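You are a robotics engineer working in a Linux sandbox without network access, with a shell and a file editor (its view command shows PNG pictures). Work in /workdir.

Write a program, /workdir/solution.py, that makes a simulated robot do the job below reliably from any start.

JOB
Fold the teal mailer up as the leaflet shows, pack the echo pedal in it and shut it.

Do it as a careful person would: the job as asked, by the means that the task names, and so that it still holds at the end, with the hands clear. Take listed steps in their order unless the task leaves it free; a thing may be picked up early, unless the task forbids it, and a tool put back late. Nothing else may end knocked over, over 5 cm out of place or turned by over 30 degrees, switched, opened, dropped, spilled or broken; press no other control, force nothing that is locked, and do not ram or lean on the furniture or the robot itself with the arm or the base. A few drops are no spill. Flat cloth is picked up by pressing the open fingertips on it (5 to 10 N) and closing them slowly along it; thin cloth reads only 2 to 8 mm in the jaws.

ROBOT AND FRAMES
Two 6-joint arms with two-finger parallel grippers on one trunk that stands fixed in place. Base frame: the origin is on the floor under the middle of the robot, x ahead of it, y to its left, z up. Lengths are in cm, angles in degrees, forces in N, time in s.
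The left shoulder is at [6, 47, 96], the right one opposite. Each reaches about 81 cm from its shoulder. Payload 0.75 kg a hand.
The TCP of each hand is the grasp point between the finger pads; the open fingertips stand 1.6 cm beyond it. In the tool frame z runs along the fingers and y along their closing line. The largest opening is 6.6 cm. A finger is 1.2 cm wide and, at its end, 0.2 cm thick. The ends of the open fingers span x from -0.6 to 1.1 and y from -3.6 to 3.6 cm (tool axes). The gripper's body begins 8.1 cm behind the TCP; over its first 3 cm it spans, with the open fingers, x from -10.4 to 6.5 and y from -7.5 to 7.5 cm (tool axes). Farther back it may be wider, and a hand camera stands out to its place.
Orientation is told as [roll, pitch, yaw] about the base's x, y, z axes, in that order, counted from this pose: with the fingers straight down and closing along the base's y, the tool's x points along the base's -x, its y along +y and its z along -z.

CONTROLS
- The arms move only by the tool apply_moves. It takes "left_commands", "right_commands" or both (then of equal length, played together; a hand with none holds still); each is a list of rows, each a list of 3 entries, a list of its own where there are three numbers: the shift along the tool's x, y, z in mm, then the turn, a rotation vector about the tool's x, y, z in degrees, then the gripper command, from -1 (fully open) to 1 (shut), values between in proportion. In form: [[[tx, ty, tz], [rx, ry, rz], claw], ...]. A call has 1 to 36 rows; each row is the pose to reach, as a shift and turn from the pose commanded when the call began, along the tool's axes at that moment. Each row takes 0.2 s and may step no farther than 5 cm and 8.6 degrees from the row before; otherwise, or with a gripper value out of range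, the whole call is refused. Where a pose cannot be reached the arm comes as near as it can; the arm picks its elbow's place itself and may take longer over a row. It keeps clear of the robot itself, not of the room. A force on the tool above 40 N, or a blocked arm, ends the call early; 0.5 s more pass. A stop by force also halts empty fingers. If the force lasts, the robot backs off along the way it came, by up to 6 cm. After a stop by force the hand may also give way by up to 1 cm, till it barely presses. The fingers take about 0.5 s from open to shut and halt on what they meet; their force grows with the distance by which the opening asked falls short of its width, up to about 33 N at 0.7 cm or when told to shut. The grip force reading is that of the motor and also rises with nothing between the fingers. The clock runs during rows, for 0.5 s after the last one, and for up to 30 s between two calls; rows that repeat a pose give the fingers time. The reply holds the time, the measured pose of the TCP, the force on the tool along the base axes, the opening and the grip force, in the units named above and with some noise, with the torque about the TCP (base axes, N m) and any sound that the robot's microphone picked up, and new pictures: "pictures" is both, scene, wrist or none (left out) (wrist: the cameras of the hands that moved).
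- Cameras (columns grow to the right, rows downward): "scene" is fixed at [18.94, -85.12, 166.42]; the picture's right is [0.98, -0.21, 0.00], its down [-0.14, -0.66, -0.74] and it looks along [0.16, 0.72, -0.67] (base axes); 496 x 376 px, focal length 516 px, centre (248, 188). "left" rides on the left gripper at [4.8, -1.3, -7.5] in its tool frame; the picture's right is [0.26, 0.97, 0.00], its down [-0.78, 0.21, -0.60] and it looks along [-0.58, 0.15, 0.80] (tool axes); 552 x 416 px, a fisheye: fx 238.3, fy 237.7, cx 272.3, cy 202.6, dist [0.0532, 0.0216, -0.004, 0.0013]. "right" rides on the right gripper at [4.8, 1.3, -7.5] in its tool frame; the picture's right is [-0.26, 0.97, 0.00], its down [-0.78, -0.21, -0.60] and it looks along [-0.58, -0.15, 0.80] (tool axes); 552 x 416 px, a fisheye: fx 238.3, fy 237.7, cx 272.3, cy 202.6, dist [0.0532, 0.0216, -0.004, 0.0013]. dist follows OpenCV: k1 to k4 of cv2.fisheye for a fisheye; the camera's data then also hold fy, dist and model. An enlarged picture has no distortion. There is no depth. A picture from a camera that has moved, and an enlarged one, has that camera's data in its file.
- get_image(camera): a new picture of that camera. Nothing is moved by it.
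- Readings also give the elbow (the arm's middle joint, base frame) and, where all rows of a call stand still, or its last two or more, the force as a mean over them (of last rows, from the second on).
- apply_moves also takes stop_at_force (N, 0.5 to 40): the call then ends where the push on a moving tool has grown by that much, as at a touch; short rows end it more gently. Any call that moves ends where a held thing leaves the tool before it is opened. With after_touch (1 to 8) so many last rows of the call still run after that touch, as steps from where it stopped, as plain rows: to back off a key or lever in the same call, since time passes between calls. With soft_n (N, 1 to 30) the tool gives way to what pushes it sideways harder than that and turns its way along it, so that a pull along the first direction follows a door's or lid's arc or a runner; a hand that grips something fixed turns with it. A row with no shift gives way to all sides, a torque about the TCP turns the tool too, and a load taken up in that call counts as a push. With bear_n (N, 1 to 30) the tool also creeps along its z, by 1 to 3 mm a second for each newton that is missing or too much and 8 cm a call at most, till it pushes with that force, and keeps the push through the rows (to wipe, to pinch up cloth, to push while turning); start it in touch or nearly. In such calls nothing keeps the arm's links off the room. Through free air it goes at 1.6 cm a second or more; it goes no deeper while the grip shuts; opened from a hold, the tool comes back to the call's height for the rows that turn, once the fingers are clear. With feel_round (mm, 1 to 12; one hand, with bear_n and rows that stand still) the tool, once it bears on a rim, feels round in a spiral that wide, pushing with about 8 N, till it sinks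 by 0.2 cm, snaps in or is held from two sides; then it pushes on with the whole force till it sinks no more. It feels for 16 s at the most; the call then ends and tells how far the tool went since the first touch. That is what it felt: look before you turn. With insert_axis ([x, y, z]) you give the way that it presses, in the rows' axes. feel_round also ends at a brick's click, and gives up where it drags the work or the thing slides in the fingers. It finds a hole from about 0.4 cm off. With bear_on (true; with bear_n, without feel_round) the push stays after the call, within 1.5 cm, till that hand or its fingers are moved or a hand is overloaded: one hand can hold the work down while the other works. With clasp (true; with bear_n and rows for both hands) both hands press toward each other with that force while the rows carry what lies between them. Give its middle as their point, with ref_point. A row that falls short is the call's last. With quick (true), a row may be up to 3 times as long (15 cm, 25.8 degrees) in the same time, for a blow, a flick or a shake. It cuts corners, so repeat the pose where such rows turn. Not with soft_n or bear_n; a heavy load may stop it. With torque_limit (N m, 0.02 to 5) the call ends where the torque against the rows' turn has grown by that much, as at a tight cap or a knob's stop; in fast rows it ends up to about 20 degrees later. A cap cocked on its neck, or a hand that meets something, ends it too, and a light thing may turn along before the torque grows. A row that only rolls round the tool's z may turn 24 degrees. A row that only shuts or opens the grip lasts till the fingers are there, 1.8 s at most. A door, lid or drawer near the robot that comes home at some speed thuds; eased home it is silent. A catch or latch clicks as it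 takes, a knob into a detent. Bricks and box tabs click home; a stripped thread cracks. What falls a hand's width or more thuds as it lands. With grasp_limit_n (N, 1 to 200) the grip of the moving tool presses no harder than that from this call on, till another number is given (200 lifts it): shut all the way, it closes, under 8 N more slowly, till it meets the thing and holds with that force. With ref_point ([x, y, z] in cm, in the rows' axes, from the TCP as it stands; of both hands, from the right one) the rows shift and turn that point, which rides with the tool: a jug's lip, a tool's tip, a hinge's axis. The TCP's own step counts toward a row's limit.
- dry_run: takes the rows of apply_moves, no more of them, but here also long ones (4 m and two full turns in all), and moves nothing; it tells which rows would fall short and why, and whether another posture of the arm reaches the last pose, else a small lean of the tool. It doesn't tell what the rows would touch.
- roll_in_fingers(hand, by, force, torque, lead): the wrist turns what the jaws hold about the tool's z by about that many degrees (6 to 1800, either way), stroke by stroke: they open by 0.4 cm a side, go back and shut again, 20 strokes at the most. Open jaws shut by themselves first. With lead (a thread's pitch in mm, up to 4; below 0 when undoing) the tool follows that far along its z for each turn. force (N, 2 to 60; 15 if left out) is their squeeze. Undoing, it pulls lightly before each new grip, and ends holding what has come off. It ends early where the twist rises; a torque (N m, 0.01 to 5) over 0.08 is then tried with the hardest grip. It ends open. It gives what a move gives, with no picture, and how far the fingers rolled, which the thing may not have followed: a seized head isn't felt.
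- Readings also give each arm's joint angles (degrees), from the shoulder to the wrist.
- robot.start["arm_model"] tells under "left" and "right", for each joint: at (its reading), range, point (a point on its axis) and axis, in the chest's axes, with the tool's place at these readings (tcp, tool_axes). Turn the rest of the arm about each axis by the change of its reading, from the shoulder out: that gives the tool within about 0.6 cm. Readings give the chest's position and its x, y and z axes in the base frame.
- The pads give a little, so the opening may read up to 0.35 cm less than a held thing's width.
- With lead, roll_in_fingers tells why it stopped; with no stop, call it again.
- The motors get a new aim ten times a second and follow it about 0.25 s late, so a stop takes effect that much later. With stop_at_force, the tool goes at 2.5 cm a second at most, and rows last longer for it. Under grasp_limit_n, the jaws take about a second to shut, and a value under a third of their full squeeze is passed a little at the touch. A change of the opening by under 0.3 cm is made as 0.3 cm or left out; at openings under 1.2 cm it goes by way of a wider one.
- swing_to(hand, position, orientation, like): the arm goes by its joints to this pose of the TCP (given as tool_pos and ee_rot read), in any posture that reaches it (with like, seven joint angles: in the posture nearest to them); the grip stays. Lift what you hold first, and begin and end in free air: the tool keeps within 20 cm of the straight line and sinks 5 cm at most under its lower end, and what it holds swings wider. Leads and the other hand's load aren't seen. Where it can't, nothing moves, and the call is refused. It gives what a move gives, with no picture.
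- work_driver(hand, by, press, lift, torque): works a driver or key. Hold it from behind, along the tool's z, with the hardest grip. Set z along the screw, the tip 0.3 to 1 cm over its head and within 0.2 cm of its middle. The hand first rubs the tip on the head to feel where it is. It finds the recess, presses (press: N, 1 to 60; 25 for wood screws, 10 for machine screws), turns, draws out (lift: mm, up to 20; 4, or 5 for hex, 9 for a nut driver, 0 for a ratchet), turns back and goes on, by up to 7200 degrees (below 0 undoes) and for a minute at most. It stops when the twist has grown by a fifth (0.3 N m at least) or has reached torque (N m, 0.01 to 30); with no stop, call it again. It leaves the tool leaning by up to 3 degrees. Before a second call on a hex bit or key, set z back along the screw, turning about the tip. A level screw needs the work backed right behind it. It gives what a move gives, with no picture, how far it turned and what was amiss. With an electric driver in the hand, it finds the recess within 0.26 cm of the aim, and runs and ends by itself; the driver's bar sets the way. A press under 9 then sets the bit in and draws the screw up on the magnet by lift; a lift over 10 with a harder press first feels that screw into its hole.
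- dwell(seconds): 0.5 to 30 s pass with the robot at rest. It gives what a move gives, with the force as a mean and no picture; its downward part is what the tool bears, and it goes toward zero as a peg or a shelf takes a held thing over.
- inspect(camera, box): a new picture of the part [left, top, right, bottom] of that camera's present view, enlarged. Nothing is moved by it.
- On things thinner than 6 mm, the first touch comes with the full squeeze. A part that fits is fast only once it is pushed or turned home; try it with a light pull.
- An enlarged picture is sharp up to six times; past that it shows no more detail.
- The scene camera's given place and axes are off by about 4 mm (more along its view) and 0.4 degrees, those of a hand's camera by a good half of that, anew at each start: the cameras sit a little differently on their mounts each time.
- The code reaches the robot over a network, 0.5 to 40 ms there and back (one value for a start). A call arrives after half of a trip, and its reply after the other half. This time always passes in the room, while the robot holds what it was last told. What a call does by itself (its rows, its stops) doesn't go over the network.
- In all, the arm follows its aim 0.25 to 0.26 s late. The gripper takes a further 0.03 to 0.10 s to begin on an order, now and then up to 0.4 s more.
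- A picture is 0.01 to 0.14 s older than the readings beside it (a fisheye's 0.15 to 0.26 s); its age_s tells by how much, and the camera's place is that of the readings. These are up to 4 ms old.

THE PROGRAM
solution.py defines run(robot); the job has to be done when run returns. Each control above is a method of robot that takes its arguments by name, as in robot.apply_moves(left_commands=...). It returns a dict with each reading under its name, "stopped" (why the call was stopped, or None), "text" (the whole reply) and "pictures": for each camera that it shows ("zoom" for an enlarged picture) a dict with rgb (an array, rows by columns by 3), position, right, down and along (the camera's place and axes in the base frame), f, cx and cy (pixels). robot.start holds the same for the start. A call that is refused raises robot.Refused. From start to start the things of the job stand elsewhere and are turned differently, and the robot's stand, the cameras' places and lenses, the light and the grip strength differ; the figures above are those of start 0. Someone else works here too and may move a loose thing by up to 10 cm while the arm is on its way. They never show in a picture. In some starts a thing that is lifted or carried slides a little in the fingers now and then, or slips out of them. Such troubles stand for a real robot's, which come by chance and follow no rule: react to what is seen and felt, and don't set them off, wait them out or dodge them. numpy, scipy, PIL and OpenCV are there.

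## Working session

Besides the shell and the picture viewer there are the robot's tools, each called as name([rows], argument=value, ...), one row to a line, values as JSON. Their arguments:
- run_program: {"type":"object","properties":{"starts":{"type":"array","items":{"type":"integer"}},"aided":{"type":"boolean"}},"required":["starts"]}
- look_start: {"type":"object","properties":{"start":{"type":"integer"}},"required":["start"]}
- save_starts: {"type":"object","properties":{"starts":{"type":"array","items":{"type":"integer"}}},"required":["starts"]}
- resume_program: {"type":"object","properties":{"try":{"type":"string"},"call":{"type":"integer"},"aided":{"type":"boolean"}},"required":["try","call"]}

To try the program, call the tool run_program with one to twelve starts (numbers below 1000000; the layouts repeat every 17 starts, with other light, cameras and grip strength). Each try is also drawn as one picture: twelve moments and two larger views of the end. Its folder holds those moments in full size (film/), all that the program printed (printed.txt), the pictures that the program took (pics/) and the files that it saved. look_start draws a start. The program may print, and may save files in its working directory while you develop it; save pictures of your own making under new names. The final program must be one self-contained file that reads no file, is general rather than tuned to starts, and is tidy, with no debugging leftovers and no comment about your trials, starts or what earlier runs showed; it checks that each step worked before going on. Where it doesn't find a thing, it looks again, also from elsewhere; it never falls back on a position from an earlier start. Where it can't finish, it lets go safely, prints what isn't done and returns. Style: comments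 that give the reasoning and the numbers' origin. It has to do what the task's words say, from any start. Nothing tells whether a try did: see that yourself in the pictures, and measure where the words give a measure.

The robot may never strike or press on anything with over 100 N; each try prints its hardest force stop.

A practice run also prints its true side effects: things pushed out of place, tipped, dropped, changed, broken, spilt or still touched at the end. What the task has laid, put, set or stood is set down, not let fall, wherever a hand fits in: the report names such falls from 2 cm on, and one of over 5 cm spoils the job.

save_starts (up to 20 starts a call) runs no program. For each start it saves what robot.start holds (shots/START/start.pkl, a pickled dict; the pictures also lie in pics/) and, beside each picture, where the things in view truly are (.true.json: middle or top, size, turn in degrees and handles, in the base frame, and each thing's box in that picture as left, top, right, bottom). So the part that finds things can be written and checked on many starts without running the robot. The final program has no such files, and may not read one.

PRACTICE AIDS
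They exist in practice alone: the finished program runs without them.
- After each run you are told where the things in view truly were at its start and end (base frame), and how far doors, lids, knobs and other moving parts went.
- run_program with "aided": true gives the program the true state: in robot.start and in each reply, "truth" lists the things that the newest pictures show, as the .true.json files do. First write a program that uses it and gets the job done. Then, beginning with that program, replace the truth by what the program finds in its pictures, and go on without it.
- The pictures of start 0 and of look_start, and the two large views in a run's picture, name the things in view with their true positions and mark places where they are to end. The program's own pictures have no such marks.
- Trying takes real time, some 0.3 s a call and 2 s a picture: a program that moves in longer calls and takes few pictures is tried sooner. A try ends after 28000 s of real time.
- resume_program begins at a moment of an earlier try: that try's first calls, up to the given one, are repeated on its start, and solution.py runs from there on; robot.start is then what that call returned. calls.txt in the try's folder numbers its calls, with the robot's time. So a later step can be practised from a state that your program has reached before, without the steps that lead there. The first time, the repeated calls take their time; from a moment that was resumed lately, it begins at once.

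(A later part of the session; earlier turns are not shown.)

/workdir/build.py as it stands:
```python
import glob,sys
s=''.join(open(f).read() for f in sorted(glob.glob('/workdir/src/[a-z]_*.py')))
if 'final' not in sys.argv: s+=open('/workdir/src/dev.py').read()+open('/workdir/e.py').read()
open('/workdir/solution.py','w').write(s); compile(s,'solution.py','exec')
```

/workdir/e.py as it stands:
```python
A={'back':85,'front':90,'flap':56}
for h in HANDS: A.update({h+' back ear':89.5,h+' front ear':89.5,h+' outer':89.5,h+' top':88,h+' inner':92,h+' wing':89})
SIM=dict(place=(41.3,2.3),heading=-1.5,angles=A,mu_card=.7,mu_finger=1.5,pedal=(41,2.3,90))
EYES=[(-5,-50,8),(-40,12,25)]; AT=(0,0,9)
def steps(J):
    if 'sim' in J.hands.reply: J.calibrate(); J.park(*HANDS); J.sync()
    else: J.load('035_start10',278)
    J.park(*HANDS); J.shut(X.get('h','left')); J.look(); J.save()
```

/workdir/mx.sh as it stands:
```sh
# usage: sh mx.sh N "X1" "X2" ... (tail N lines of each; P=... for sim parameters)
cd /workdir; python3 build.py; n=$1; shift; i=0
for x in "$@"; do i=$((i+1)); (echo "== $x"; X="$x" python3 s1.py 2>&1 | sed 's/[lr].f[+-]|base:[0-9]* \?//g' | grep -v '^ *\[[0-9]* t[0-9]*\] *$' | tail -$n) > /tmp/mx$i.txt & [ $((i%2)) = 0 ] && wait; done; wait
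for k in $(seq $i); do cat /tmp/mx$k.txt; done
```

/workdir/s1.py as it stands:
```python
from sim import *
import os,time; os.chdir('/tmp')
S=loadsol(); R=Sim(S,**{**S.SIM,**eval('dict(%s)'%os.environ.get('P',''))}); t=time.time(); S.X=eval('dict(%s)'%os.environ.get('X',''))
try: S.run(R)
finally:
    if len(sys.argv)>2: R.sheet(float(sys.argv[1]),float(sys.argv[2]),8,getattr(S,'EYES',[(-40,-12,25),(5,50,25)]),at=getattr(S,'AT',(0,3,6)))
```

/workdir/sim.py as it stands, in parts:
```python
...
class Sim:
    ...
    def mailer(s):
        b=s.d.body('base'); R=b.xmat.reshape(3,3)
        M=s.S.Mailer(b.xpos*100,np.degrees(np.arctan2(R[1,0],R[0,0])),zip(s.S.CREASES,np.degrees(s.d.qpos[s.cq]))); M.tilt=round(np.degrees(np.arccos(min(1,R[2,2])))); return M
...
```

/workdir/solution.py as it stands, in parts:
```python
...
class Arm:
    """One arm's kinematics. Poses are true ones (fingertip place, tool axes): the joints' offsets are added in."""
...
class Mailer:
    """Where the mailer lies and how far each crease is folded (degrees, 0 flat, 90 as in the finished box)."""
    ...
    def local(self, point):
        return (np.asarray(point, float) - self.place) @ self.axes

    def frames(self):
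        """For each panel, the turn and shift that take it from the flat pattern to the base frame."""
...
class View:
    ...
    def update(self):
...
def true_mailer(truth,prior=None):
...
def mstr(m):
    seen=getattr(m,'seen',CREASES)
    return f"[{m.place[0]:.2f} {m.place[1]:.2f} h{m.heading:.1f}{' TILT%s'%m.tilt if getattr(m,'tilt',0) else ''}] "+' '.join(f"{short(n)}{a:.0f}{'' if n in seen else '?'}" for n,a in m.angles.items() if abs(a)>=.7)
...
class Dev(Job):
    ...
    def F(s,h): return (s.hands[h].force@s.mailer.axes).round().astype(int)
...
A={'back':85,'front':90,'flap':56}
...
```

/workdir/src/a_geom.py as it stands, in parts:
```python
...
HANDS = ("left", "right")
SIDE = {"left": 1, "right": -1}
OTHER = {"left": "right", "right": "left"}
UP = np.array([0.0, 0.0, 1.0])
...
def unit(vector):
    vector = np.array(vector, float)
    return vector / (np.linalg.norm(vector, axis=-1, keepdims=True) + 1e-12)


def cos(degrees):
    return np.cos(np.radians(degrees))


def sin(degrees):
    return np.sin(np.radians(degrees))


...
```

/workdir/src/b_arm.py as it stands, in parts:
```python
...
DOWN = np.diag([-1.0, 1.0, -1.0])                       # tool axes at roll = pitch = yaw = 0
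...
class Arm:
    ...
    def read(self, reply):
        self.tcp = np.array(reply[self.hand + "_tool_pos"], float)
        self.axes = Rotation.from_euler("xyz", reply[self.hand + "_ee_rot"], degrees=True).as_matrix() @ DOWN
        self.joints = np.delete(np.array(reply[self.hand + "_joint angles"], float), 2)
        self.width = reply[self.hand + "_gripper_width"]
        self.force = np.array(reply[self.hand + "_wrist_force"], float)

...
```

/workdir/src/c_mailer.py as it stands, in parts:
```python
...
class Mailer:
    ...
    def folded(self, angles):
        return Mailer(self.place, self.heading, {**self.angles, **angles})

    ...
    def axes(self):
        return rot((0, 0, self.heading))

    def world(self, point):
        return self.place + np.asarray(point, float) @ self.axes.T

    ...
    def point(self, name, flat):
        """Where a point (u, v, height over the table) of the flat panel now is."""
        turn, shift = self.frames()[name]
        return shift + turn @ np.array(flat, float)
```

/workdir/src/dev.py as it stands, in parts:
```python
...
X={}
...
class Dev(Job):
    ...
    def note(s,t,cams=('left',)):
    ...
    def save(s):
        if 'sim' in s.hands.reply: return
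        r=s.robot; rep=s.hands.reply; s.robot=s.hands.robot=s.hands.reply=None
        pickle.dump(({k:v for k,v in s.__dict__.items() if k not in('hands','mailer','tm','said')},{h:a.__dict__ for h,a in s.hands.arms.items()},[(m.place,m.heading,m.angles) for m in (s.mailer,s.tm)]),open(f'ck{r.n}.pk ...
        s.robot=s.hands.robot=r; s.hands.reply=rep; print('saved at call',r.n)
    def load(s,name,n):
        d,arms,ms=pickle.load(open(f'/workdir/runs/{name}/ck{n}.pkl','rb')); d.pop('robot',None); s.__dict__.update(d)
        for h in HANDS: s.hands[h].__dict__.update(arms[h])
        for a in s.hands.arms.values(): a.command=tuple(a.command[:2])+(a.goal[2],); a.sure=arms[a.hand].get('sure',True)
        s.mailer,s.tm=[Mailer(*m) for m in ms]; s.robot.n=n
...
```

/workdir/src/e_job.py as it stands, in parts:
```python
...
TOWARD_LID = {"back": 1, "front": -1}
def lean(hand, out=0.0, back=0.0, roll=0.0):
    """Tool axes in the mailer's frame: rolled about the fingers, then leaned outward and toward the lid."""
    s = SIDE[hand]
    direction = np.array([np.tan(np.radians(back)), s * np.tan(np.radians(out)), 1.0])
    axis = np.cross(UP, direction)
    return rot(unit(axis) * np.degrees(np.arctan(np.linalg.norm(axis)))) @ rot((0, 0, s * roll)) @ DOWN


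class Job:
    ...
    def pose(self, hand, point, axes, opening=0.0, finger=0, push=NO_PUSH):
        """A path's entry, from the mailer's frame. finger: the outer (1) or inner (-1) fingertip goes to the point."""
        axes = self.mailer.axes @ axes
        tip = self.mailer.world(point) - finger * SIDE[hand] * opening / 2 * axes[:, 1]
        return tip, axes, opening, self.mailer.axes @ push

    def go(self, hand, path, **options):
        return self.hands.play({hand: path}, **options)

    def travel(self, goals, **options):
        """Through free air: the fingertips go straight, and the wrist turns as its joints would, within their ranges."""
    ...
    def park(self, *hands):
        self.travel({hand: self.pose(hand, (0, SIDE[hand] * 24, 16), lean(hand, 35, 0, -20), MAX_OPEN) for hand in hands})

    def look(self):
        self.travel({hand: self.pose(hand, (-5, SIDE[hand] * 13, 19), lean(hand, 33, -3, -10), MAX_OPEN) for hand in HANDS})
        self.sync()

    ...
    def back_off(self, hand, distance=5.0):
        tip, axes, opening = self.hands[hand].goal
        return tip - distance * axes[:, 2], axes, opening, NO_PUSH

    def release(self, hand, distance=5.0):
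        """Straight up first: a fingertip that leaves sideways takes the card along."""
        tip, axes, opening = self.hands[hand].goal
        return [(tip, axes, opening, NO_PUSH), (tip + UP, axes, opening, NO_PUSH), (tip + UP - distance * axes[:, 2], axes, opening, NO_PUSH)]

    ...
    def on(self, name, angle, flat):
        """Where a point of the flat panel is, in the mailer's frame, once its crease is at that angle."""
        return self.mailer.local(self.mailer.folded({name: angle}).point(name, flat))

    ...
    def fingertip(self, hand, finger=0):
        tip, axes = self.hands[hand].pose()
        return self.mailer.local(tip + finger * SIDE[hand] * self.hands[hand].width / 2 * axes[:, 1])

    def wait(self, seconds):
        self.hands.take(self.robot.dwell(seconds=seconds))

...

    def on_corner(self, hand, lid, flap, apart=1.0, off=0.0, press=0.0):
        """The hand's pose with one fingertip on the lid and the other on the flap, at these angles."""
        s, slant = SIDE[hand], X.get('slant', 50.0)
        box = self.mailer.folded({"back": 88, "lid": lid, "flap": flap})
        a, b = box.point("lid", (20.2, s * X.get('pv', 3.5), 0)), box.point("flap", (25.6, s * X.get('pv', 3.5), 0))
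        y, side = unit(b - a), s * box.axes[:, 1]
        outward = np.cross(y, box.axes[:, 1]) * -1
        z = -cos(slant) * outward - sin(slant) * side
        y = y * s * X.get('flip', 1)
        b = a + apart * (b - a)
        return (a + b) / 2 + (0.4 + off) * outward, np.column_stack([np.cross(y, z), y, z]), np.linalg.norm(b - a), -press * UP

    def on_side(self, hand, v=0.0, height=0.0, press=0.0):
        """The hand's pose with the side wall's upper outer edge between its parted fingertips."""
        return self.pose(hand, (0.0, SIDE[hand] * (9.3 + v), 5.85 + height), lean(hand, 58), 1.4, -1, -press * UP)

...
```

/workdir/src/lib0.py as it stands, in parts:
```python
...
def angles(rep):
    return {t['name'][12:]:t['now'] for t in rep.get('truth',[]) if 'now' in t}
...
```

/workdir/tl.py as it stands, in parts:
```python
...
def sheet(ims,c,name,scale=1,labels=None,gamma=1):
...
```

resume_program(try="035_start10", call=278, aided=true)

```text
start 10: the program ran to its end; ended at 564 s after 24 calls; force stops 0; side effects: none; picture: runs/036_start10/film.png
truly, at the start (base frame, cm): teal mailer middle [31.6, -4.0, 74.1], turned -71.0 degrees; echo pedal middle [60.5, -25.0, 76.1], turned 32.0 degrees; teal mailer inside top [32.0, -3.9, 74.3], turned -71.0 degrees; teal mailer left back ear middle [35.7, 10.2, 74.1], turned to 0.0 degrees (shut 90.0, open 0.0); teal mailer left outer wall middle [27.5, 7.9, 74.1], turned to -0.0 degrees (shut 90.0, open 0.0); teal mailer left wall top middle [26.5, 10.8, 74.1], turned to 0.0 degrees (shut 90.0, open 0.0); teal mailer left inner wall middle [25.5, 13.7, 74.1], turned to 0.0 degrees (shut 90.0, open 0.0); teal mailer left lid wing middle [44.4, 11.8, 74.1], turned to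 0.0 degrees (shut 90.0, open 0.0); teal mailer back wall middle [39.8, -1.2, 74.1], turned to -0.0 degrees (shut 90.0, open 0.0); teal mailer lid middle [47.8, 1.6, 74.1], turned to -0.0 degrees (shut 90.0, open 0.0); teal mailer left front ear middle [19.6, 4.7, 74.1], turned to -0.0 degrees (shut 90.0, open 0.0); teal mailer right inner wall middle [37.7, -21.7, 74.1], turned to 0.0 degrees (shut 90.0, open 0.0); teal mailer right wall top middle [36.7, -18.8, 74.1], turned to 0.0 degrees (shut 90.0, open 0.0); teal mailer front wall middle [23.4, -6.8, 74.1], turned to 0.0 degrees (shut 90.0, open 0.0); teal mailer right outer wall middle [35.7, -15.9, 74.1], turned to -0.0 degrees (shut 90.0, open 0.0); teal mailer right front ear middle [27.5, -18.2, 74.1], turned to -0.0 degrees (shut 90.0, open 0.0)
truly, at the end (base frame, cm): teal mailer middle [42.3, 2.4, 74.1], turned -95.0 degrees; echo pedal middle [41.4, 2.6, 76.4], turned 176.0 degrees; teal mailer inside top [42.7, 2.4, 74.3], turned -95.0 degrees; teal mailer right lid wing middle [41.4, -6.3, 81.5], turned to 89.6 degrees (shut 90.0, open 0.0); teal mailer left lid wing middle [42.9, 11.1, 81.5], turned to 88.9 degrees (shut 90.0, open 0.0); teal mailer tuck flap middle [36.4, 2.9, 86.0], turned to 44.0 degrees (shut 90.0, open 0.0); teal mailer right wall top middle [41.5, -7.1, 79.7], turned to 88.8 degrees (shut 90.0, open 0.0); teal mailer left wall top middle [43.1, 11.9, 79.7], turned to 83.8 degrees (shut 90.0, open 0.0); teal mailer right outer wall middle [41.5, -7.4, 76.9], turned to 89.5 degrees (shut 90.0, open 0.0); teal mailer left outer wall middle [43.2, 12.2, 76.9], turned to 89.5 degrees (shut 90.0, open 0.0); teal mailer left inner wall middle [43.1, 11.5, 77.0], turned to 95.4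 degrees (shut 90.0, open 0.0); teal mailer lid middle [43.4, 2.3, 83.0], turned to 52.7 degrees (shut 90.0, open 0.0); teal mailer front wall middle [36.4, 2.9, 76.9], turned to 88.4 degrees (shut 90.0, open 0.0); mailer leaflet middle [74.1, 5.3, 87.3], turned -95.0 degrees
truly, parts that move: teal mailer left back ear turns from 90 (shut) to 0 (open) degrees: 0 at the start, 0 to 89.5 on the way, 89.5 at the end; teal mailer left outer wall turns from 90 (shut) to 0 (open) degrees: -0 at the start, -0 to 89.5 on the way, 89.5 at the end; teal mailer left wall top turns from 90 (shut) to 0 (open) degrees: 0 at the start, 0 to 84.1 on the way, 83.8 at the end; teal mailer left inner wall turns from 90 (shut) to 0 (open) degrees: 0 at the start, 0 to 95.4 on the way, 95.4 at the end; teal mailer left lid wing turns from 90 (shut) to 0 (open) degrees: 0 at the start, 0 to 156.1 on the way, 88.9 at the end; teal mailer back wall turns from 90 (shut) to 0 (open) degrees: -0 at the start, -0 to 91.4 on the way, 91.4 at the end; teal mailer lid turns from 90 (shut) to 0 (open) degrees: -0 at the start, -4.3 to 85.9 on the way, 52.7 at the end; teal mailer left front ear turns from 90 (shut) to 0 (open) degrees: -0 at the start, -0 to 89.5 on the way, 89.5 at the end
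284 held [41.3 2.5 h-1] front88 back85 flap56 l.O90 l.W84 l.I95 l.fe90 l.be90 l.wg89 r.O90 r.W89 r.I90 r.fe90 r.be90 r.wg90 tab[9.07 0.1 ] w1.55 g5.0
287 lid [40.1 2.6 h6] back91 lid32 tab[9.07 0.1 ] w1.52 g4.1
289 tuck [42.2 2.2 h-5] lid54 flap91 tab[9.07 0.09] w1.55 g5.0
291 in lid76 flap81 tab[9.08 0.09] w1.58 g4.9
293 free lid78 flap56 tab[9.08 0.09] w1.58 g5.7
297 shut lid86 flap38 tab[9.07 0.1 ] w1.39 g0.1
302 sync [42.33 2.42 h-4.9] front88 back91? lid53 flap44 l.O90 l.W84 l.I95 l.fe90? l.be90? l.wg89 r.O90 r.W89 r.I90? r.fe90? r.be90? r.wg90
saved at call 302
```

```bash
cd /workdir; ls runs/036_start10 runs/036_start10/pics; cat > q3.py <<'E'
import pickle,sys,numpy as np
np.set_printoptions(precision=2,suppress=True)
log=pickle.load(open(sys.argv[1]+'/log.pkl','rb'))
for i,(n,a,r) in enumerate(log):
    if n in('apply_moves','dwell'): print(i,n,[k[0] for k in a if 'commands' in k],*[f"{h[0]}{r[h+'_tool_pos']} F{r[h+'_wrist_force']} w{r[h+'_gripper_width']}" for h in('left','right')],r.get('heard'))
E
python3 q3.py runs/036_start10
```

```text
runs/036_start10:
calls.txt
ck302.pkl
film
film.png
log.pkl
pics
printed.txt
solution.py

runs/036_start10/pics:
335_right.json
335_right.png
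341_right.json
341_right.png
344_right.json
344_right.png
346_right.json
346_right.png
348_right.json
348_right.png
351_right.json
351_right.png
355_right.json
355_right.png
358_scene.json
358_scene.png
359_left.json
359_left.png
360_right.json
360_right.png
1 apply_moves ['l', 'r'] l[42.39, 27.33, 91.84] F[-0.5, -0.8, -1.5] w6.4 r[41.68, -22.2, 92.15] F[5.3, 1.8, 1.4] w6.6 None
2 apply_moves ['l'] l[52.15, 13.65, 96.77] F[-10.2, 3.8, -1.7] w0.0 r[41.62, -22.25, 92.08] F[3.0, 1.4, -0.1] w6.6 None
3 apply_moves ['r'] l[52.17, 13.65, 96.82] F[-9.0, 1.7, -1.8] w0.0 r[42.45, -12.97, 84.69] F[-2.4, -2.2, -0.3] w1.39 None
4 apply_moves ['r'] l[52.17, 13.64, 96.81] F[-7.5, 2.0, -1.3] w0.0 r[42.62, -10.32, 81.41] F[2.4, 0.3, -1.3] w1.39 None
5 apply_moves ['r'] l[52.18, 13.64, 96.84] F[-6.4, 1.6, -0.3] w0.0 r[42.71, -8.73, 80.79] F[-3.7, -2.3, 10.4] w1.55 None
7 apply_moves ['l'] l[52.09, 7.49, 89.65] F[11.4, -5.0, -0.5] w0.0 r[42.71, -8.72, 80.81] F[-2.7, -1.8, 10.8] w1.52 None
8 apply_moves ['l'] l[43.1, 7.69, 87.73] F[7.6, -2.6, 0.2] w0.0 r[42.62, -8.62, 80.84] F[-1.5, 0.8, 10.6] w1.52 None
10 apply_moves ['l'] l[39.7, 7.53, 86.9] F[-3.0, 3.0, 3.4] w3.1 r[42.85, -8.81, 80.79] F[1.2, -1.7, 8.7] w1.55 None
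12 apply_moves ['l'] l[38.09, 7.95, 82.88] F[-0.5, -1.6, -2.6] w3.07 r[42.87, -8.81, 80.79] F[0.7, -1.4, 9.0] w1.58 None
14 apply_moves ['l'] l[37.08, 7.67, 83.24] F[-1.3, 1.1, 0.9] w5.41 r[42.86, -8.81, 80.78] F[0.5, -1.5, 9.9] w1.58 None
16 apply_moves ['r'] l[37.11, 7.66, 83.27] F[-1.6, 0.3, 0.2] w5.41 r[42.42, -13.57, 84.85] F[0.8, 1.1, -1.5] w1.39 None
17 apply_moves ['l'] l[37.23, 7.54, 82.22] F[-2.0, 1.9, 8.0] w5.41 r[42.42, -13.56, 84.88] F[0.7, 0.6, -2.0] w1.39 None
18 dwell [] l[37.24, 7.54, 82.24] F[-0.6, 0.6, 6.1] w5.41 r[42.44, -13.57, 84.93] F[0.5, 0.8, -1.0] w1.39 None
20 apply_moves ['l'] l[37.44, 12.96, 87.34] F[-1.1, 0.4, -1.3] w5.41 r[42.44, -13.57, 84.95] F[0.1, 0.8, -0.1] w1.39 None
21 apply_moves ['l', 'r'] l[36.99, 16.52, 94.62] F[0.8, 0.0, -0.6] w6.6 r[36.61, -11.46, 94.73] F[1.0, 0.9, -0.6] w6.6 None
```

View /workdir/runs/036_start10/film.png

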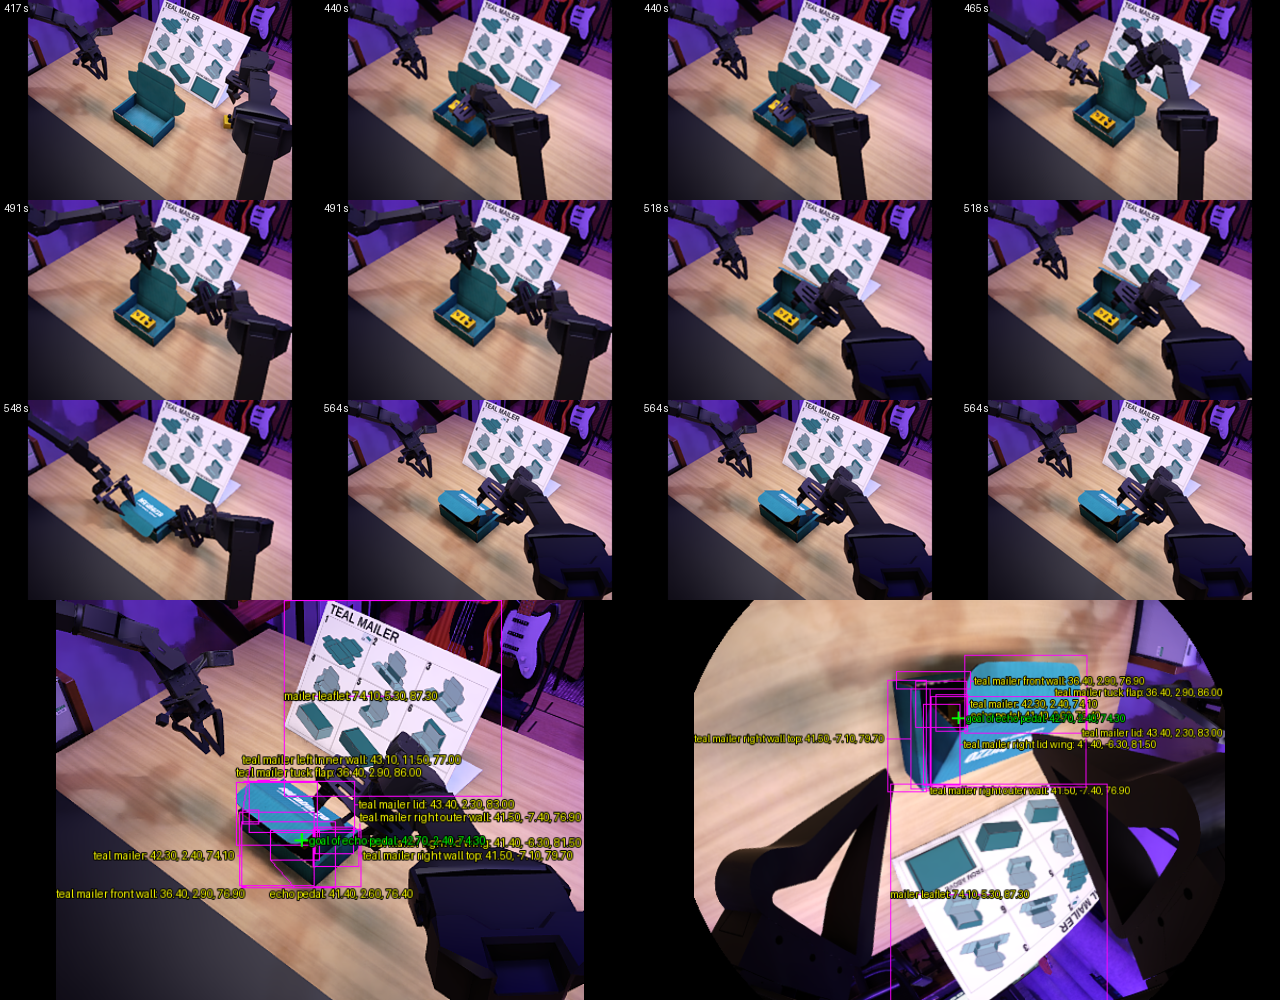

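```bash
cd /workdir
python3 - <<'E'
s=open('src/e_job.py').read()
s=s.replace('''    def on_corner(self, hand, lid, flap, apart=1.0, off=0.0, press=0.0):''','''    def on_corner(self, hand, lid, flap, off=0.0, press=0.0):''')
s=s.replace("s * X.get('pv', 3.5)","-s * X.get('pv', 3.5)").replace("        b = a + apart * (b - a)\n","").replace("y * s * X.get('flip', 1)","y * s").replace('{"back": 88, "lid": lid','{"back": 90, "lid": lid')
i=s.index('    def on_side(')
s=s[:i]+'''    def on_stop(self, hand, wall, v, gap=0.0, height=0.0):
        """The hand's pose with both fingertips against the outside of the front or back wall."""
        s, t, out, slant = SIDE[hand], TOWARD_LID[wall], 50, 24
        z, y = -np.array([t * sin(slant), s * cos(slant) * sin(out), cos(slant) * cos(out)]), np.array([0, cos(out), -s * sin(out)])
        return self.pose(hand, (t * (6.6 + gap), s * v, 3.0 + height), np.column_stack([np.cross(y, z), y, z]), 4.5)

    def set_stop(self, hand, wall, v):
        self.travel({hand: self.on_stop(hand, wall, 15, 2, 5)})
        self.go(hand, [self.on_stop(hand, wall, v + 4, 1.5, 1), self.on_stop(hand, wall, v, 1.0)])
        self.go(hand, [self.on_stop(hand, wall, v)], speed=3)

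    def leave_stop(self, hand, wall, v):
        self.go(hand, [self.on_stop(hand, wall, v, 1.0), self.on_stop(hand, wall, v + 4, 1.5, 1), self.on_stop(hand, wall, 15, 2, 5)])

    def fold_lid(self, hand, to=62.0):
        other, s, lid = OTHER[hand], SIDE[hand], self.mailer.angles["lid"]

        def at(a, off=0.0):
            return self.pose(hand, self.on("lid", a, (20.2, 0.0, -0.4 - off)), lean(hand, 55, np.interp(a, (0, 50), (35, 10))))
        first = at(lid, 2.0)
        self.set_stop(other, "front", 0.5)
        self.travel({hand: (first[0] + 7 * UP + 8 * s * self.mailer.axes[:, 1], *first[1:])})
        self.go(hand, [first], speed=10)
        self.go(hand, [at(a) for a in np.linspace(lid, to + 90 - self.mailer.angles["back"], 7)], speed=4)
        self.wait(2)
        self.note("lid", (other,))
        self.go(hand, [at(45), at(30), self.back_off(hand, 4)], speed=8)
        self.leave_stop(other, "front", 0.5)

    def shut(self, hand):
        """One hand brings the lid down and tucks the flap in; the other one keeps the box from sliding back."""
        other = OTHER[hand]
        lid = min(self.mailer.angles["lid"] + self.mailer.angles["back"] - 90, 52)
        self.set_stop(other, "back", 5.0)
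        self.travel({hand: self.on_corner(hand, lid, 20, 5.0)})
        self.go(hand, [self.on_corner(hand, lid, 20, 1.0)], speed=8)
        self.go(hand, [self.on_corner(hand, 52, a) for a in np.linspace(40, 119, 7)], speed=4)
        self.note("tuck", (hand,))
        self.go(hand, [self.on_corner(hand, a, 119) for a in (60, 67, 73)], speed=2)
        self.note("in", (hand,))
        self.go(hand, [self.on_corner(hand, *a) for a in ((75, 90), (77, 70), (80, 45), (82, 20))], speed=3)
        self.note("free", (hand,))
        self.go(hand, [self.on_corner(hand, 88, 0), self.on_corner(hand, 91, -10), self.on_corner(hand, 91, -10, press=5)], speed=2)
        self.leave_stop(other, "back", 5.0)
        self.wait(3)
        self.note("shut", (hand,))
        self.go(hand, self.release(hand, 7), speed=6)
'''
open('src/e_job.py','w').write(s)
s=open('e.py').read()
s=s.replace("J.park(*HANDS); J.shut(X.get('h','left')); J.look(); J.save()","J.park(*HANDS); J.fold_lid('left'); J.look(); J.save(); J.park(*HANDS); J.shut(X.get('h','left')); J.look(); J.save()")
open('e.py','w').write(s)
E
sh mx.sh 26 "h='left'" "h='right'"
```

```text
== h='left'
3 sync [41.30 2.30 h-1.5] front90 back85 flap56 l.O90 l.W88 l.I92 l.fe90 l.be89 l.wg89 r.O90 r.W88 r.I92 r.fe90 r.be89 r.wg89
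   [6 t12] r.f+|front:5 r.rail~platform=0.0 r.f+~platform=0.1 r LIMIT slack21 q[-170.   20. -110.]
   [7 t13] r LIMIT slack21 q[-180.   20. -110.]
   [8 t16] l.f-|flap:31 l.f+|flap:30
   [9 t18] l.dummy~leaflet=0.2 l LIMIT slack0 q[60. 90. 30.]
11 lid [45.1 -1.6 h-90] front85 back89 lid13 r.fe91 tab[9.12 0.1 ] w4.50 g0 r[-0.  0.4 0.9]F[-1 0 0]
   [13 t28] pedal|base:3 r.f+|right_outer:7 r.f-|table:77
  STOP 13 
GIVEUP force
== h='right'
3 sync [41.30 2.30 h-1.5] front90 back85 flap56 l.O90 l.W88 l.I92 l.fe90 l.be89 l.wg89 r.O90 r.W88 r.I92 r.fe90 r.be89 r.wg89
   [6 t12] r.f+|front:5 r.rail~platform=0.0 r.f+~platform=0.1 r LIMIT slack23 q[-180.   30. -110.]
   [7 t13] r LIMIT slack21 q[-180.   20. -110.]
   [8 t16] l.f-|flap:31 l.f+|flap:30
   [9 t18] l.dummy~leaflet=0.2 l LIMIT slack0 q[60. 90. 20.]
   [10 t23] l LIMIT slack0 q[60. 90. 30.]
11 lid [45.1 -1.6 h-90] front85 back89 lid13 r.fe91 tab[9.12 0.1 ] w4.50 g0 r[-0.  0.4 0.9]F[-1 0 0]
   [13 t28] pedal|base:3 r.f+|right_outer:7 r.f-|table:77
  STOP 13 
GIVEUP force
```

```bash
cd /workdir; python3 - <<'E'
s=open('src/e_job.py').read()
i=s.index('    def fold_lid('); j=s.index('    def shut(')
s=s[:i]+s[j:]
s=s.replace('''        self.travel({hand: self.on_corner(hand, lid, 20, 5.0)})
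        self.go(hand, [self.on_corner(hand, lid, 20, 1.0)], speed=8)
        self.go(hand, [self.on_corner(hand, 52, a) for a in np.linspace(40, 119, 7)], speed=4)
''','''        flap = self.mailer.angles["flap"]

        def above(a, bend, height=0.0):
            # Only the fingertip on the flap touches: it pushes straight down, so the box stays where it is.
            tip, axes, opening, push = self.on_corner(hand, max(a, 45), bend)
            peg = lambda b: self.mailer.folded({"back": 90, "lid": b, "flap": bend}).point("flap", (25.6, 0, 0))
            return tip + peg(a) - peg(max(a, 45)) + height * UP, axes, opening, push
        self.travel({hand: above(lid, flap, 5.0)})
        self.go(hand, [above(lid, flap, 1.0)], speed=8)
        self.go(hand, [above(a, 72) for a in np.linspace(lid, 52, 7)], speed=4)
        self.note("lid", (hand,))
        self.go(hand, [self.on_corner(hand, 52, a) for a in np.linspace(80, 119, 5)], speed=4)
''')
open('src/e_job.py','w').write(s)
s=open('e.py').read()
s=s.replace("J.fold_lid('left'); J.look(); J.save(); J.park(*HANDS); ","")
open('e.py','w').write(s)
E
sh mx.sh 26 "h='left'" "h='right'"
```

```text
== h='left'
3 sync [41.30 2.30 h-1.5] front90 back85 flap56 l.O90 l.W88 l.I92 l.fe90 l.be89 l.wg89 r.O90 r.W88 r.I92 r.fe90 r.be89 r.wg89
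   [6 t12] r.dummy~leaflet=0.2 r LIMIT slack1 q[60. 80.  0.]
   [7 t13] r LIMIT slack2 q[60. 80.  0.]
   [8 t17] r.cam~lid=-1.2
10 lid [41.4 2.1 h-2] back91 lid50 flap71 tab[9.16 0.11] w4.55 g0
11 tuck flap110 tab[9.16 0.11] w3.01 g0
12 in lid73 tab[9.16 0.11] w3.02 g0
13 free front84 lid80 flap95 tab[9.16 0.11] w5.37 g0
   [14 t33] l.f-|lid:6 base|flap:5
   [15 t35] r.dummy~leaflet=0.1 r LIMIT slack1 q[60. 80.  0.]
16 shut lid91 flap89 tab[9.16 0.11] w5.35 g0
18 sync [41.48 2.08 h-2.0] front85 back91 lid91 flap89 l.O90 l.W88 l.I92 l.fe90 l.be89 l.wg89 r.O90 r.W88 r.I92 r.fe90 r.be89 r.wg89
== h='right'
3 sync [41.30 2.30 h-1.5] front90 back85 flap56 l.O90 l.W88 l.I92 l.fe90 l.be89 l.wg89 r.O90 r.W88 r.I92 r.fe90 r.be89 r.wg89
   [5 t9] l.dummy|leaflet:65
  STOP 5 
GIVEUP force
```

resume_program(try="035_start10", call=278, aided=true)

```text
start 10: the program ran to its end; ended at 558 s after 23 calls; force stops 0; side effects: none; picture: runs/037_start10/film.png
truly, at the start (base frame, cm): teal mailer middle [31.6, -4.0, 74.1], turned -71.0 degrees; echo pedal middle [60.5, -25.0, 76.1], turned 32.0 degrees; teal mailer inside top [32.0, -3.9, 74.3], turned -71.0 degrees; teal mailer left back ear middle [35.7, 10.2, 74.1], turned to 0.0 degrees (shut 90.0, open 0.0); teal mailer left outer wall middle [27.5, 7.9, 74.1], turned to -0.0 degrees (shut 90.0, open 0.0); teal mailer left wall top middle [26.5, 10.8, 74.1], turned to 0.0 degrees (shut 90.0, open 0.0); teal mailer left inner wall middle [25.5, 13.7, 74.1], turned to 0.0 degrees (shut 90.0, open 0.0); teal mailer left lid wing middle [44.4, 11.8, 74.1], turned to 0.0 degrees (shut 90.0, open 0.0); teal mailer back wall middle [39.8, -1.2, 74.1], turned to -0.0 degrees (shut 90.0, open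 0.0); teal mailer lid middle [47.8, 1.6, 74.1], turned to -0.0 degrees (shut 90.0, open 0.0); teal mailer left front ear middle [19.6, 4.7, 74.1], turned to -0.0 degrees (shut 90.0, open 0.0); teal mailer right inner wall middle [37.7, -21.7, 74.1], turned to 0.0 degrees (shut 90.0, open 0.0); teal mailer right wall top middle [36.7, -18.8, 74.1], turned to 0.0 degrees (shut 90.0, open 0.0); teal mailer front wall middle [23.4, -6.8, 74.1], turned to 0.0 degrees (shut 90.0, open 0.0); teal mailer right outer wall middle [35.7, -15.9, 74.1], turned to -0.0 degrees (shut 90.0, open 0.0); teal mailer right front ear middle [27.5, -18.2, 74.1], turned to -0.0 degrees (shut 90.0, open 0.0)
truly, at the end (base frame, cm): teal mailer middle [37.9, 2.5, 74.1], turned -113.0 degrees; echo pedal middle [37.3, 3.1, 76.4], turned 157.0 degrees; teal mailer inside top [38.3, 2.3, 74.3], turned -113.0 degrees; teal mailer right lid wing middle [34.3, -5.5, 81.6], turned to 89.6 degrees (shut 90.0, open 0.0); teal mailer lid middle [39.0, 2.0, 83.1], turned to 51.4 degrees (shut 90.0, open 0.0); teal mailer tuck flap middle [32.6, 4.7, 86.2], turned to 45.8 degrees (shut 90.0, open 0.0); teal mailer right wall top middle [34.1, -6.3, 79.7], turned to 88.5 degrees (shut 90.0, open 0.0); teal mailer right outer wall middle [34.0, -6.6, 76.9], turned to 89.5 degrees (shut 90.0, open 0.0); teal mailer right front ear middle [31.0, -4.9, 76.8], turned to 89.5 degrees (shut 90.0, open 0.0); teal mailer front wall middle [32.4, 4.8, 76.9], turned to 88.5 degrees (shut 90.0, open 0.0); teal mailer left lid wing middle [41.2, 10.6, 81.6], turned to 88.9 degrees (shut 90.0, open 0.0); teal mailer left wall top middle [41.6, 11.2, 79.7], turned to 83.8 degrees (shut 90.0, open 0.0); teal mailer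 left outer wall middle [41.8, 11.5, 76.9], turned to 89.5 degrees (shut 90.0, open 0.0); teal mailer left inner wall middle [41.5, 10.9, 77.0], turned to 95.4 degrees (shut 90.0, open 0.0); mailer leaflet middle [74.1, 5.3, 87.3], turned -95.0 degrees
truly, parts that move: teal mailer left back ear turns from 90 (shut) to 0 (open) degrees: 0 at the start, 0 to 89.5 on the way, 89.5 at the end; teal mailer left outer wall turns from 90 (shut) to 0 (open) degrees: -0 at the start, -0 to 89.5 on the way, 89.5 at the end; teal mailer left wall top turns from 90 (shut) to 0 (open) degrees: 0 at the start, 0 to 84 on the way, 83.8 at the end; teal mailer left inner wall turns from 90 (shut) to 0 (open) degrees: 0 at the start, 0 to 95.4 on the way, 95.4 at the end; teal mailer left lid wing turns from 90 (shut) to 0 (open) degrees: 0 at the start, 0 to 89 on the way, 88.9 at the end; teal mailer back wall turns from 90 (shut) to 0 (open) degrees: -0 at the start, -0 to 91.4 on the way, 91.4 at the end; teal mailer lid turns from 90 (shut) to 0 (open) degrees: -0 at the start, -0.9 to 86.1 on the way, 51.4 at the end; teal mailer left front ear turns from 90 (shut) to 0 (open) degrees: -0 at the start, -0 to 89.5 on the way, 89.5 at the end
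  >> 281 right hand out of reach, approached as far as the arm can: row 6 (row 6: joint 2 at its end (1 is at the shoulder); short by 2.0 cm and 1.0 degrees)
286 lid [41.2 2.4 h-2] front88 back91 lid47 flap77 l.O90 l.W84 l.I95 l.fe90 l.be90 l.wg89 r.O90 r.W88 r.I90 r.fe90 r.be90 r.wg90 tab[9.09 0.16] w4.72 g0.8 r[ 0. -2.1 -0.6]F[ 2 1 -1]
288 tuck [42.0 1.8 h-4] lid52 flap96 tab[9.09 0.16] w3.07 g0.5 l[-0.4 -0.4 0.6]F[-5 0 3] r[ 0.2 -2.3 -0.5]F[ 4 1 -1]
290 in [42.3 1.5 h-5] lid65 tab[9.09 0.16] w3.20 g4.9 l[-0.2 -0.7 1.5]F[-4 1 9] r[ 0.4 -2.4 -0.5]F[ 6 0 -1]
292 free lid80 flap56 tab[9.09 0.16] w5.25 g0.0 r[ 0.3 -2.4 -0.5]F[ 3 1 -1]
  >> 294 right hand out of reach, approached as far as the arm can: row 1 (row 1: joint 2 at its end (1 is at the shoulder); short by 0.6 cm and 0.0 degrees)
296 shut lid86 flap36 tab[9.08 0.16] w5.25 g0.0 l[ 0.2 -0.1 0.6]F[-2 1 7] r[-1.3 7.9 -5.5]F[-12 -5  4]
301 sync [37.90 2.48 h-23.2] front88 back91? lid51 flap46 l.O90 l.W84 l.I95 l.fe90? l.be90? l.wg89 r.O90 r.W88 r.I91? r.fe90 r.be90? r.wg90
saved at call 301
```

```bash
cd /workdir; cat > q3.py <<'E'
import pickle,sys,numpy as np
exec(open('solution.py').read())
run=sys.argv[1]; log=pickle.load(open(run+'/log.pkl','rb'))
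d,arms,ms=pickle.load(open(sorted(__import__('glob').glob(run+'/ck*.pkl'))[0],'rb'))
st=pickle.load(open('shots/7/start.pkl','rb')); A={h:Arm(h,st) for h in HANDS}
for h in HANDS: A[h].__dict__.update(arms[h])
print(st['arm_model']['right']['range']); print(d['bias'],d['dh'])
tm=None
for i,(n,a,r) in enumerate(log):
    if r.get('truth') and n=='get_image':
        tm=true_mailer(r['truth'],tm); m=Mailer(tm.place+d['bias'],tm.heading+d['dh'],tm.angles); print(i,mstr(tm))
        for h in HANDS:
            A[h].read(r); p,R=A[h].pose()
            for f in(1,-1):
                t=p+f*A[h].width/2*R[:,1]; F=m.frames()
                print('   ',h,m.local(t),'lid',(t-F['lid'][1])@F['lid'][0],'flap',(t-F['flap'][1])@F['flap'][0], A[h].joints if f<0 else '')
print([t for t in log[-1][2]['truth'] if 'flap' in t['name']])
E
python3 q3.py runs/037_start10 | head -24;  python3 q3.py runs/037_start10 | tail -1; ls runs/037_start10/pics | grep png
```

```text
[[-175.0, 175.0], [-104.0, 70.0], [0.0, 0.0], [2.0, 178.0], [-175.0, 175.0], [-105.0, 126.0], [-175.0, 175.0]]
[ 0.21  0.11 -0.  ] 0.278207125231301
8 [41.17 2.38 h-2.0] front88 back91 lid47 flap77 l.O90 l.W84 l.I95 l.be90 l.wg89 r.O90 r.W88 r.wg90
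8 [41.17 2.38 h-2.0] front88 back91 lid47 flap77 l.O90 l.W84 l.I95 l.be90 l.wg89 r.O90 r.W88 r.wg90
336_right.png
344_left.png
346_left.png
348_left.png
350_left.png
355_left.png
358_scene.png
359_left.png
360_right.pngTraceback (most recent call last):
  File "/workdir/q3.py", line 13, in <module>
    A[h].read(r); p,R=A[h].pose()
    ~~~~~~~~~^^^
  File "<string>", line 91, in read
KeyError: 'left_tool_pos'
Traceback (most recent call last):
  File "/workdir/q3.py", line 13, in <module>
    A[h].read(r); p,R=A[h].pose()
    ~~~~~~~~~^^^
  File "<string>", line 91, in read
KeyError: 'left_tool_pos'
```

```bash
cd /workdir; sed -i "s/^    if r.get('truth') and n=='get_image':/    if 'left_tool_pos' in r: rr=r\n    if r.get('truth') and n=='get_image':/; s/A\[h\].read(r)/A[h].read(rr)/" q3.py; python3 q3.py runs/037_start10 | head -22 | tail -20;  python3 q3.py runs/037_start10 | tail -1
python3 -c "
from tl import *
sheet(['runs/037_start10/pics/%s.png'%n for n in ('344_left','346_left','348_left','350_left')],2,'m1.png',gamma=.7)"
```

```text
8 [41.17 2.38 h-2.0] front88 back91 lid47 flap77 l.O90 l.W84 l.I95 l.be90 l.wg89 r.O90 r.W88 r.wg90
    left [-5.37 -3.66 12.16] lid [24.04 -3.66  2.71] flap [25.64 -3.66 -0.39] 
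    left [-0.66 -3.59 12.07] lid [20.46 -3.59 -0.36] flap [21.82 -3.59  2.38] [42.8 33.1 94.1 73.4 37.8 83.2]
    right [ 6.89 -5.6   4.15] lid [ 9.56 -5.6   0.51] flap [20.14 -5.6  13.19] 
    right [ 6.86 -8.52  0.74] lid [ 7.31 -8.52  3.07] flap [22.11 -8.52 15.97] [27.1 69.1 44.3 58.7 78.6 -1.8]
10 [42.05 1.76 h-3.9] front88 back91 lid52 flap96 l.O90 l.W84 l.I95 l.fe90 l.be90? l.wg89 r.O90 r.W88 r.fe90 r.wg90
    left [-4.89 -3.56 10.98] lid [23.14 -3.56  2.15] flap [24.84 -3.56 -0.32] 
    left [-2.05 -3.43 12.14] lid [21.53 -3.43 -0.46] flap [22.42 -3.43  1.55] [ 47.7  30.3 103.6 106.3  21.3  35.6]
    right [ 6.38 -4.99  4.17] lid [10.03 -4.99  0.97] flap [25.08 -4.99 12.84] 
    right [ 6.45 -7.91  0.76] lid [ 7.95 -7.91  3.68] flap [28.   -7.91 14.62] [26.8 69.1 44.3 58.7 78.5 -2. ]
12 [42.26 1.55 h-4.8] front88 back91 lid65 flap96 l.O90 l.W84 l.I95 l.fe90? l.be90 l.wg89 r.O90 r.W88 r.I91 r.fe90? r.wg90
    left [-5.96 -3.77  8.06] lid [23.08 -3.77  2.71] flap [25.41 -3.77 -0.3 ] 
    left [-3.66 -3.59 10.27] lid [21.88 -3.59 -0.25] flap [22.58 -3.59  1.18] [ 53.8  34.1 112.  169.7  30.8 -39. ]
    right [ 6.39 -4.8   4.19] lid [10.24 -4.8   1.22] flap [25.15 -4.8  12.63] 
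    right [ 6.49 -7.71  0.78] lid [ 8.75 -7.71  4.29] flap [28.36 -7.71 13.81] [26.7 69.  44.3 58.7 78.5 -1.9]
14 [42.20 1.59 h-5.1] front88 back91 lid80 flap56 l.O90 l.W84 l.I95 l.fe90? l.be90 l.wg89 r.O90 r.W88 r.I91 r.fe90? r.wg90
    left [-8.72 -3.39  7.47] lid [25.98 -3.39  0.53] flap [24.93 -3.39 -2.21] 
    left [-3.48 -3.03  7.7 ] lid [20.84 -3.03 -0.49] flap [21.21 -3.03  1.48] [ 45.6  35.6 100.6  88.7  31.7  64.6]
    right [ 6.35 -4.74  4.21] lid [10.59 -4.74  1.47] flap [17.08 -4.74 11.06] 
    right [ 6.49 -7.66  0.8 ] lid [ 9.95 -7.66  4.83] flap [19.5  -7.66 13.48] [26.8 69.  44.3 58.7 78.5 -1.9]
[{'name': 'teal mailer tuck flap', 'centre': [32.6, 4.7, 86.2], 'handles': [[31.1, 5.4, 86.0]], 'moves': 'turns', 'axis': [-0.39, -0.92, 0.0], 'pivot': [34.8, 3.8, 86.6], 'now': 45.8, 'shut_open': [90.0, 0.0]}]
```

View /workdir/m1.png

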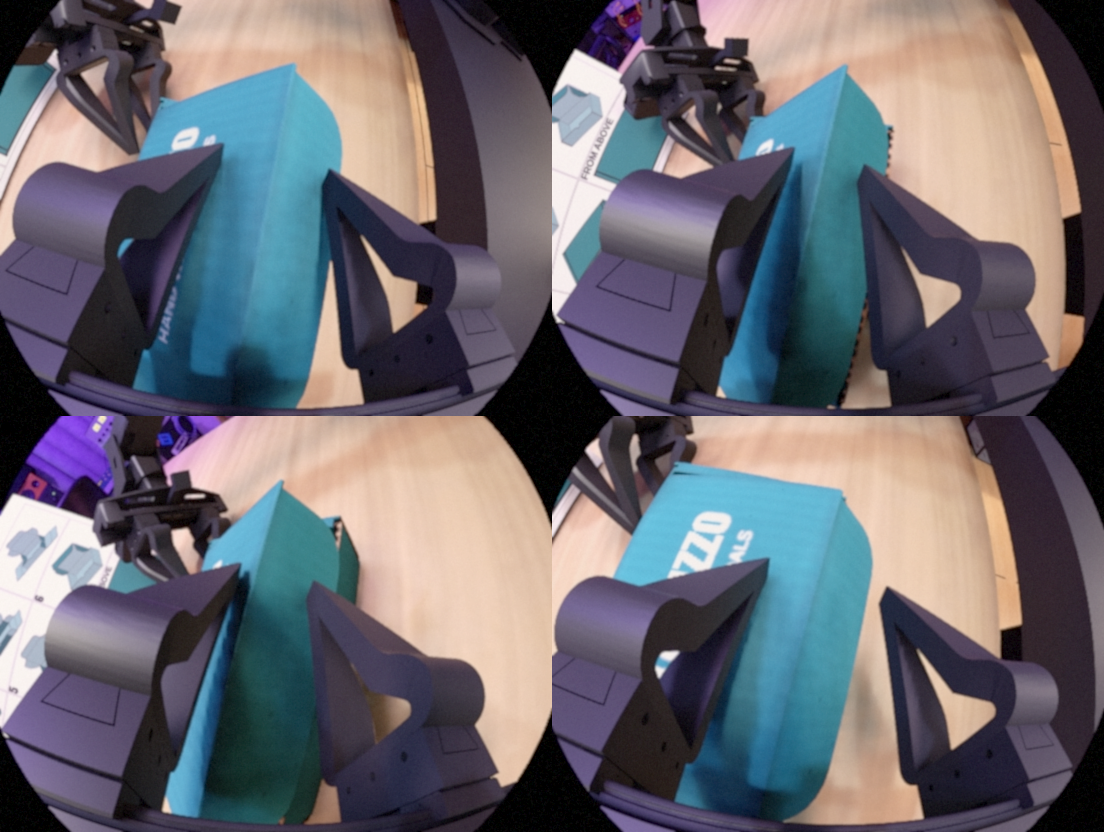

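```bash
cd /workdir
python3 - <<'E'
s=open('src/e_job.py').read()
i=s.index('    def on_corner('); j=s.index('    def on_stop(')
s=s[:i]+'''    def on_corner(self, hand, lid, flap, down=3.5, slant=-5.0, press=0.0):
        """The hand's pose with one fingertip on the lid and the other that far down the flap, at these angles."""
        s = SIDE[hand]
        box = self.mailer.folded({"back": 90, "lid": lid, "flap": flap})
        a, b = box.point("lid", (19.0 + np.interp(flap, (60, 110), (1.5, 0)), -s * 4.0, 0)), box.point("flap", (22.9 + down, -s * 4.0, 0))
        y, side = unit(b - a), s * box.axes[:, 1]
        outward = np.cross(box.axes[:, 1], y)
        z = -cos(slant) * outward - sin(slant) * side
        tip = (a + b) / 2 + 0.5 * abs(sin(slant)) * outward
        return tip, np.column_stack([np.cross(s * y, z), s * y, z]), np.linalg.norm(b - a), -press * UP

'''+s[j:]
i=s.index('    def shut(')
s=s[:i]+'''    def shut(self, hand):
        """One hand brings the lid down and tucks the flap in; the other one keeps the box from sliding back."""
        other = OTHER[hand]
        lid, flap = min(self.mailer.angles["lid"] + self.mailer.angles["back"] - 90, 50), self.mailer.angles["flap"]
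        self.set_stop(other, "back", 4.5)
        shift = min(self.fingertip(other, 1)[0], self.fingertip(other, -1)[0]) - 6.4
        print("shift", shift)
        self.mailer = Mailer(self.mailer.world((shift, 0, 0)), self.mailer.heading, self.mailer.angles)

        def above(a, bend, height=0.0):
            # Only the fingertip on the flap touches: it pushes straight down, so the box stays where it is.
            tip, axes, opening, push = self.on_corner(hand, max(a, 45), bend, slant=np.interp(a, (0, 50), (30, -5)))
            peg = lambda b: self.mailer.folded({"back": 90, "lid": b, "flap": bend}).point("flap", (26.4, 0, 0))
            return tip + peg(a) - peg(max(a, 45)) + height * UP, axes, opening, push
        self.travel({hand: above(lid, flap, 3.0)})
        self.go(hand, [above(lid, flap, 1.0)], speed=8)
        self.go(hand, [above(a, 72) for a in np.linspace(lid, 50, 7)], speed=4)
        self.note("lid", (hand,))
        self.go(hand, [self.on_corner(hand, 50, a) for a in np.linspace(80, X.get('to',120), 5)], speed=4)
        self.note("tuck", (hand,))
        self.go(hand, [self.on_corner(hand, *a) for a in ((57, 120), (64, 120, 3.3), (70, 116, 2.7), (75, 112, 2.2))], speed=2)
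        self.note("in", (hand,))
        self.go(hand, [self.on_corner(hand, *a, 2.2) for a in ((77, 90), (79, 70), (81, 45), (83, 20))], speed=3)
        self.note("free", (hand,))
        self.go(hand, [self.on_corner(hand, 88, 0), self.on_corner(hand, 91, -10), self.on_corner(hand, 91, -10, press=5)], speed=2)
        self.leave_stop(other, "back", 4.5)
        self.wait(3)
        self.note("shut", (hand,))
        self.go(hand, self.release(hand, 7), speed=6)
'''
s=s.replace("(t * (6.6 + gap), s * v, 3.0 + height)","(t * (6.15 + gap), s * v, 3.0 + height)")
open('src/e_job.py','w').write(s)
s=open('e.py').read()
s=s.replace("place=(41.3,2.3)","place=(36,2.3)").replace("pedal=(41,2.3,90)","pedal=(35.5,2.3,90)")
open('e.py','w').write(s)
E
sh mx.sh 26 "h='left'"
```

```text
== h='left'
3 sync [36.00 2.30 h-1.5] front90 back85 flap56 l.O90 l.W88 l.I92 l.fe90 l.be89 l.wg89 r.O90 r.W88 r.I92 r.fe90 r.be89 r.wg89
shift -0.09993723422583933
   [8 t17] r.cam~lid=0.8 r.cam~Rwing=0.8
10 lid back91 lid52 flap69 tab[9.16 0.11] w5.26 g0
11 tuck flap119 tab[9.16 0.11] w3.98 g0
   [12 t28] l.f-|lid:5 l LIMIT slack7 q[-30.  60. 170.]
12 in lid74 flap109 tab[9.16 0.11] w3.94 g0
   [13 t31] l LIMIT slack7 q[-20.  70. 170.]
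13 free [35.4 2.2 h-3] front84 lid81 flap95 tab[9.16 0.11] w4.58 g0
   [14 t33] l.f-|lid:6 base|flap:4
16 shut lid91 flap89 tab[9.16 0.11] w5.85 g0
18 sync [35.37 2.28 h-3.5] front85 back91 lid91 flap89 l.O90 l.W88 l.I92 l.fe89 l.be90 l.wg89 r.O89 r.W88 r.I92 r.fe89 r.be89 r.wg89
```

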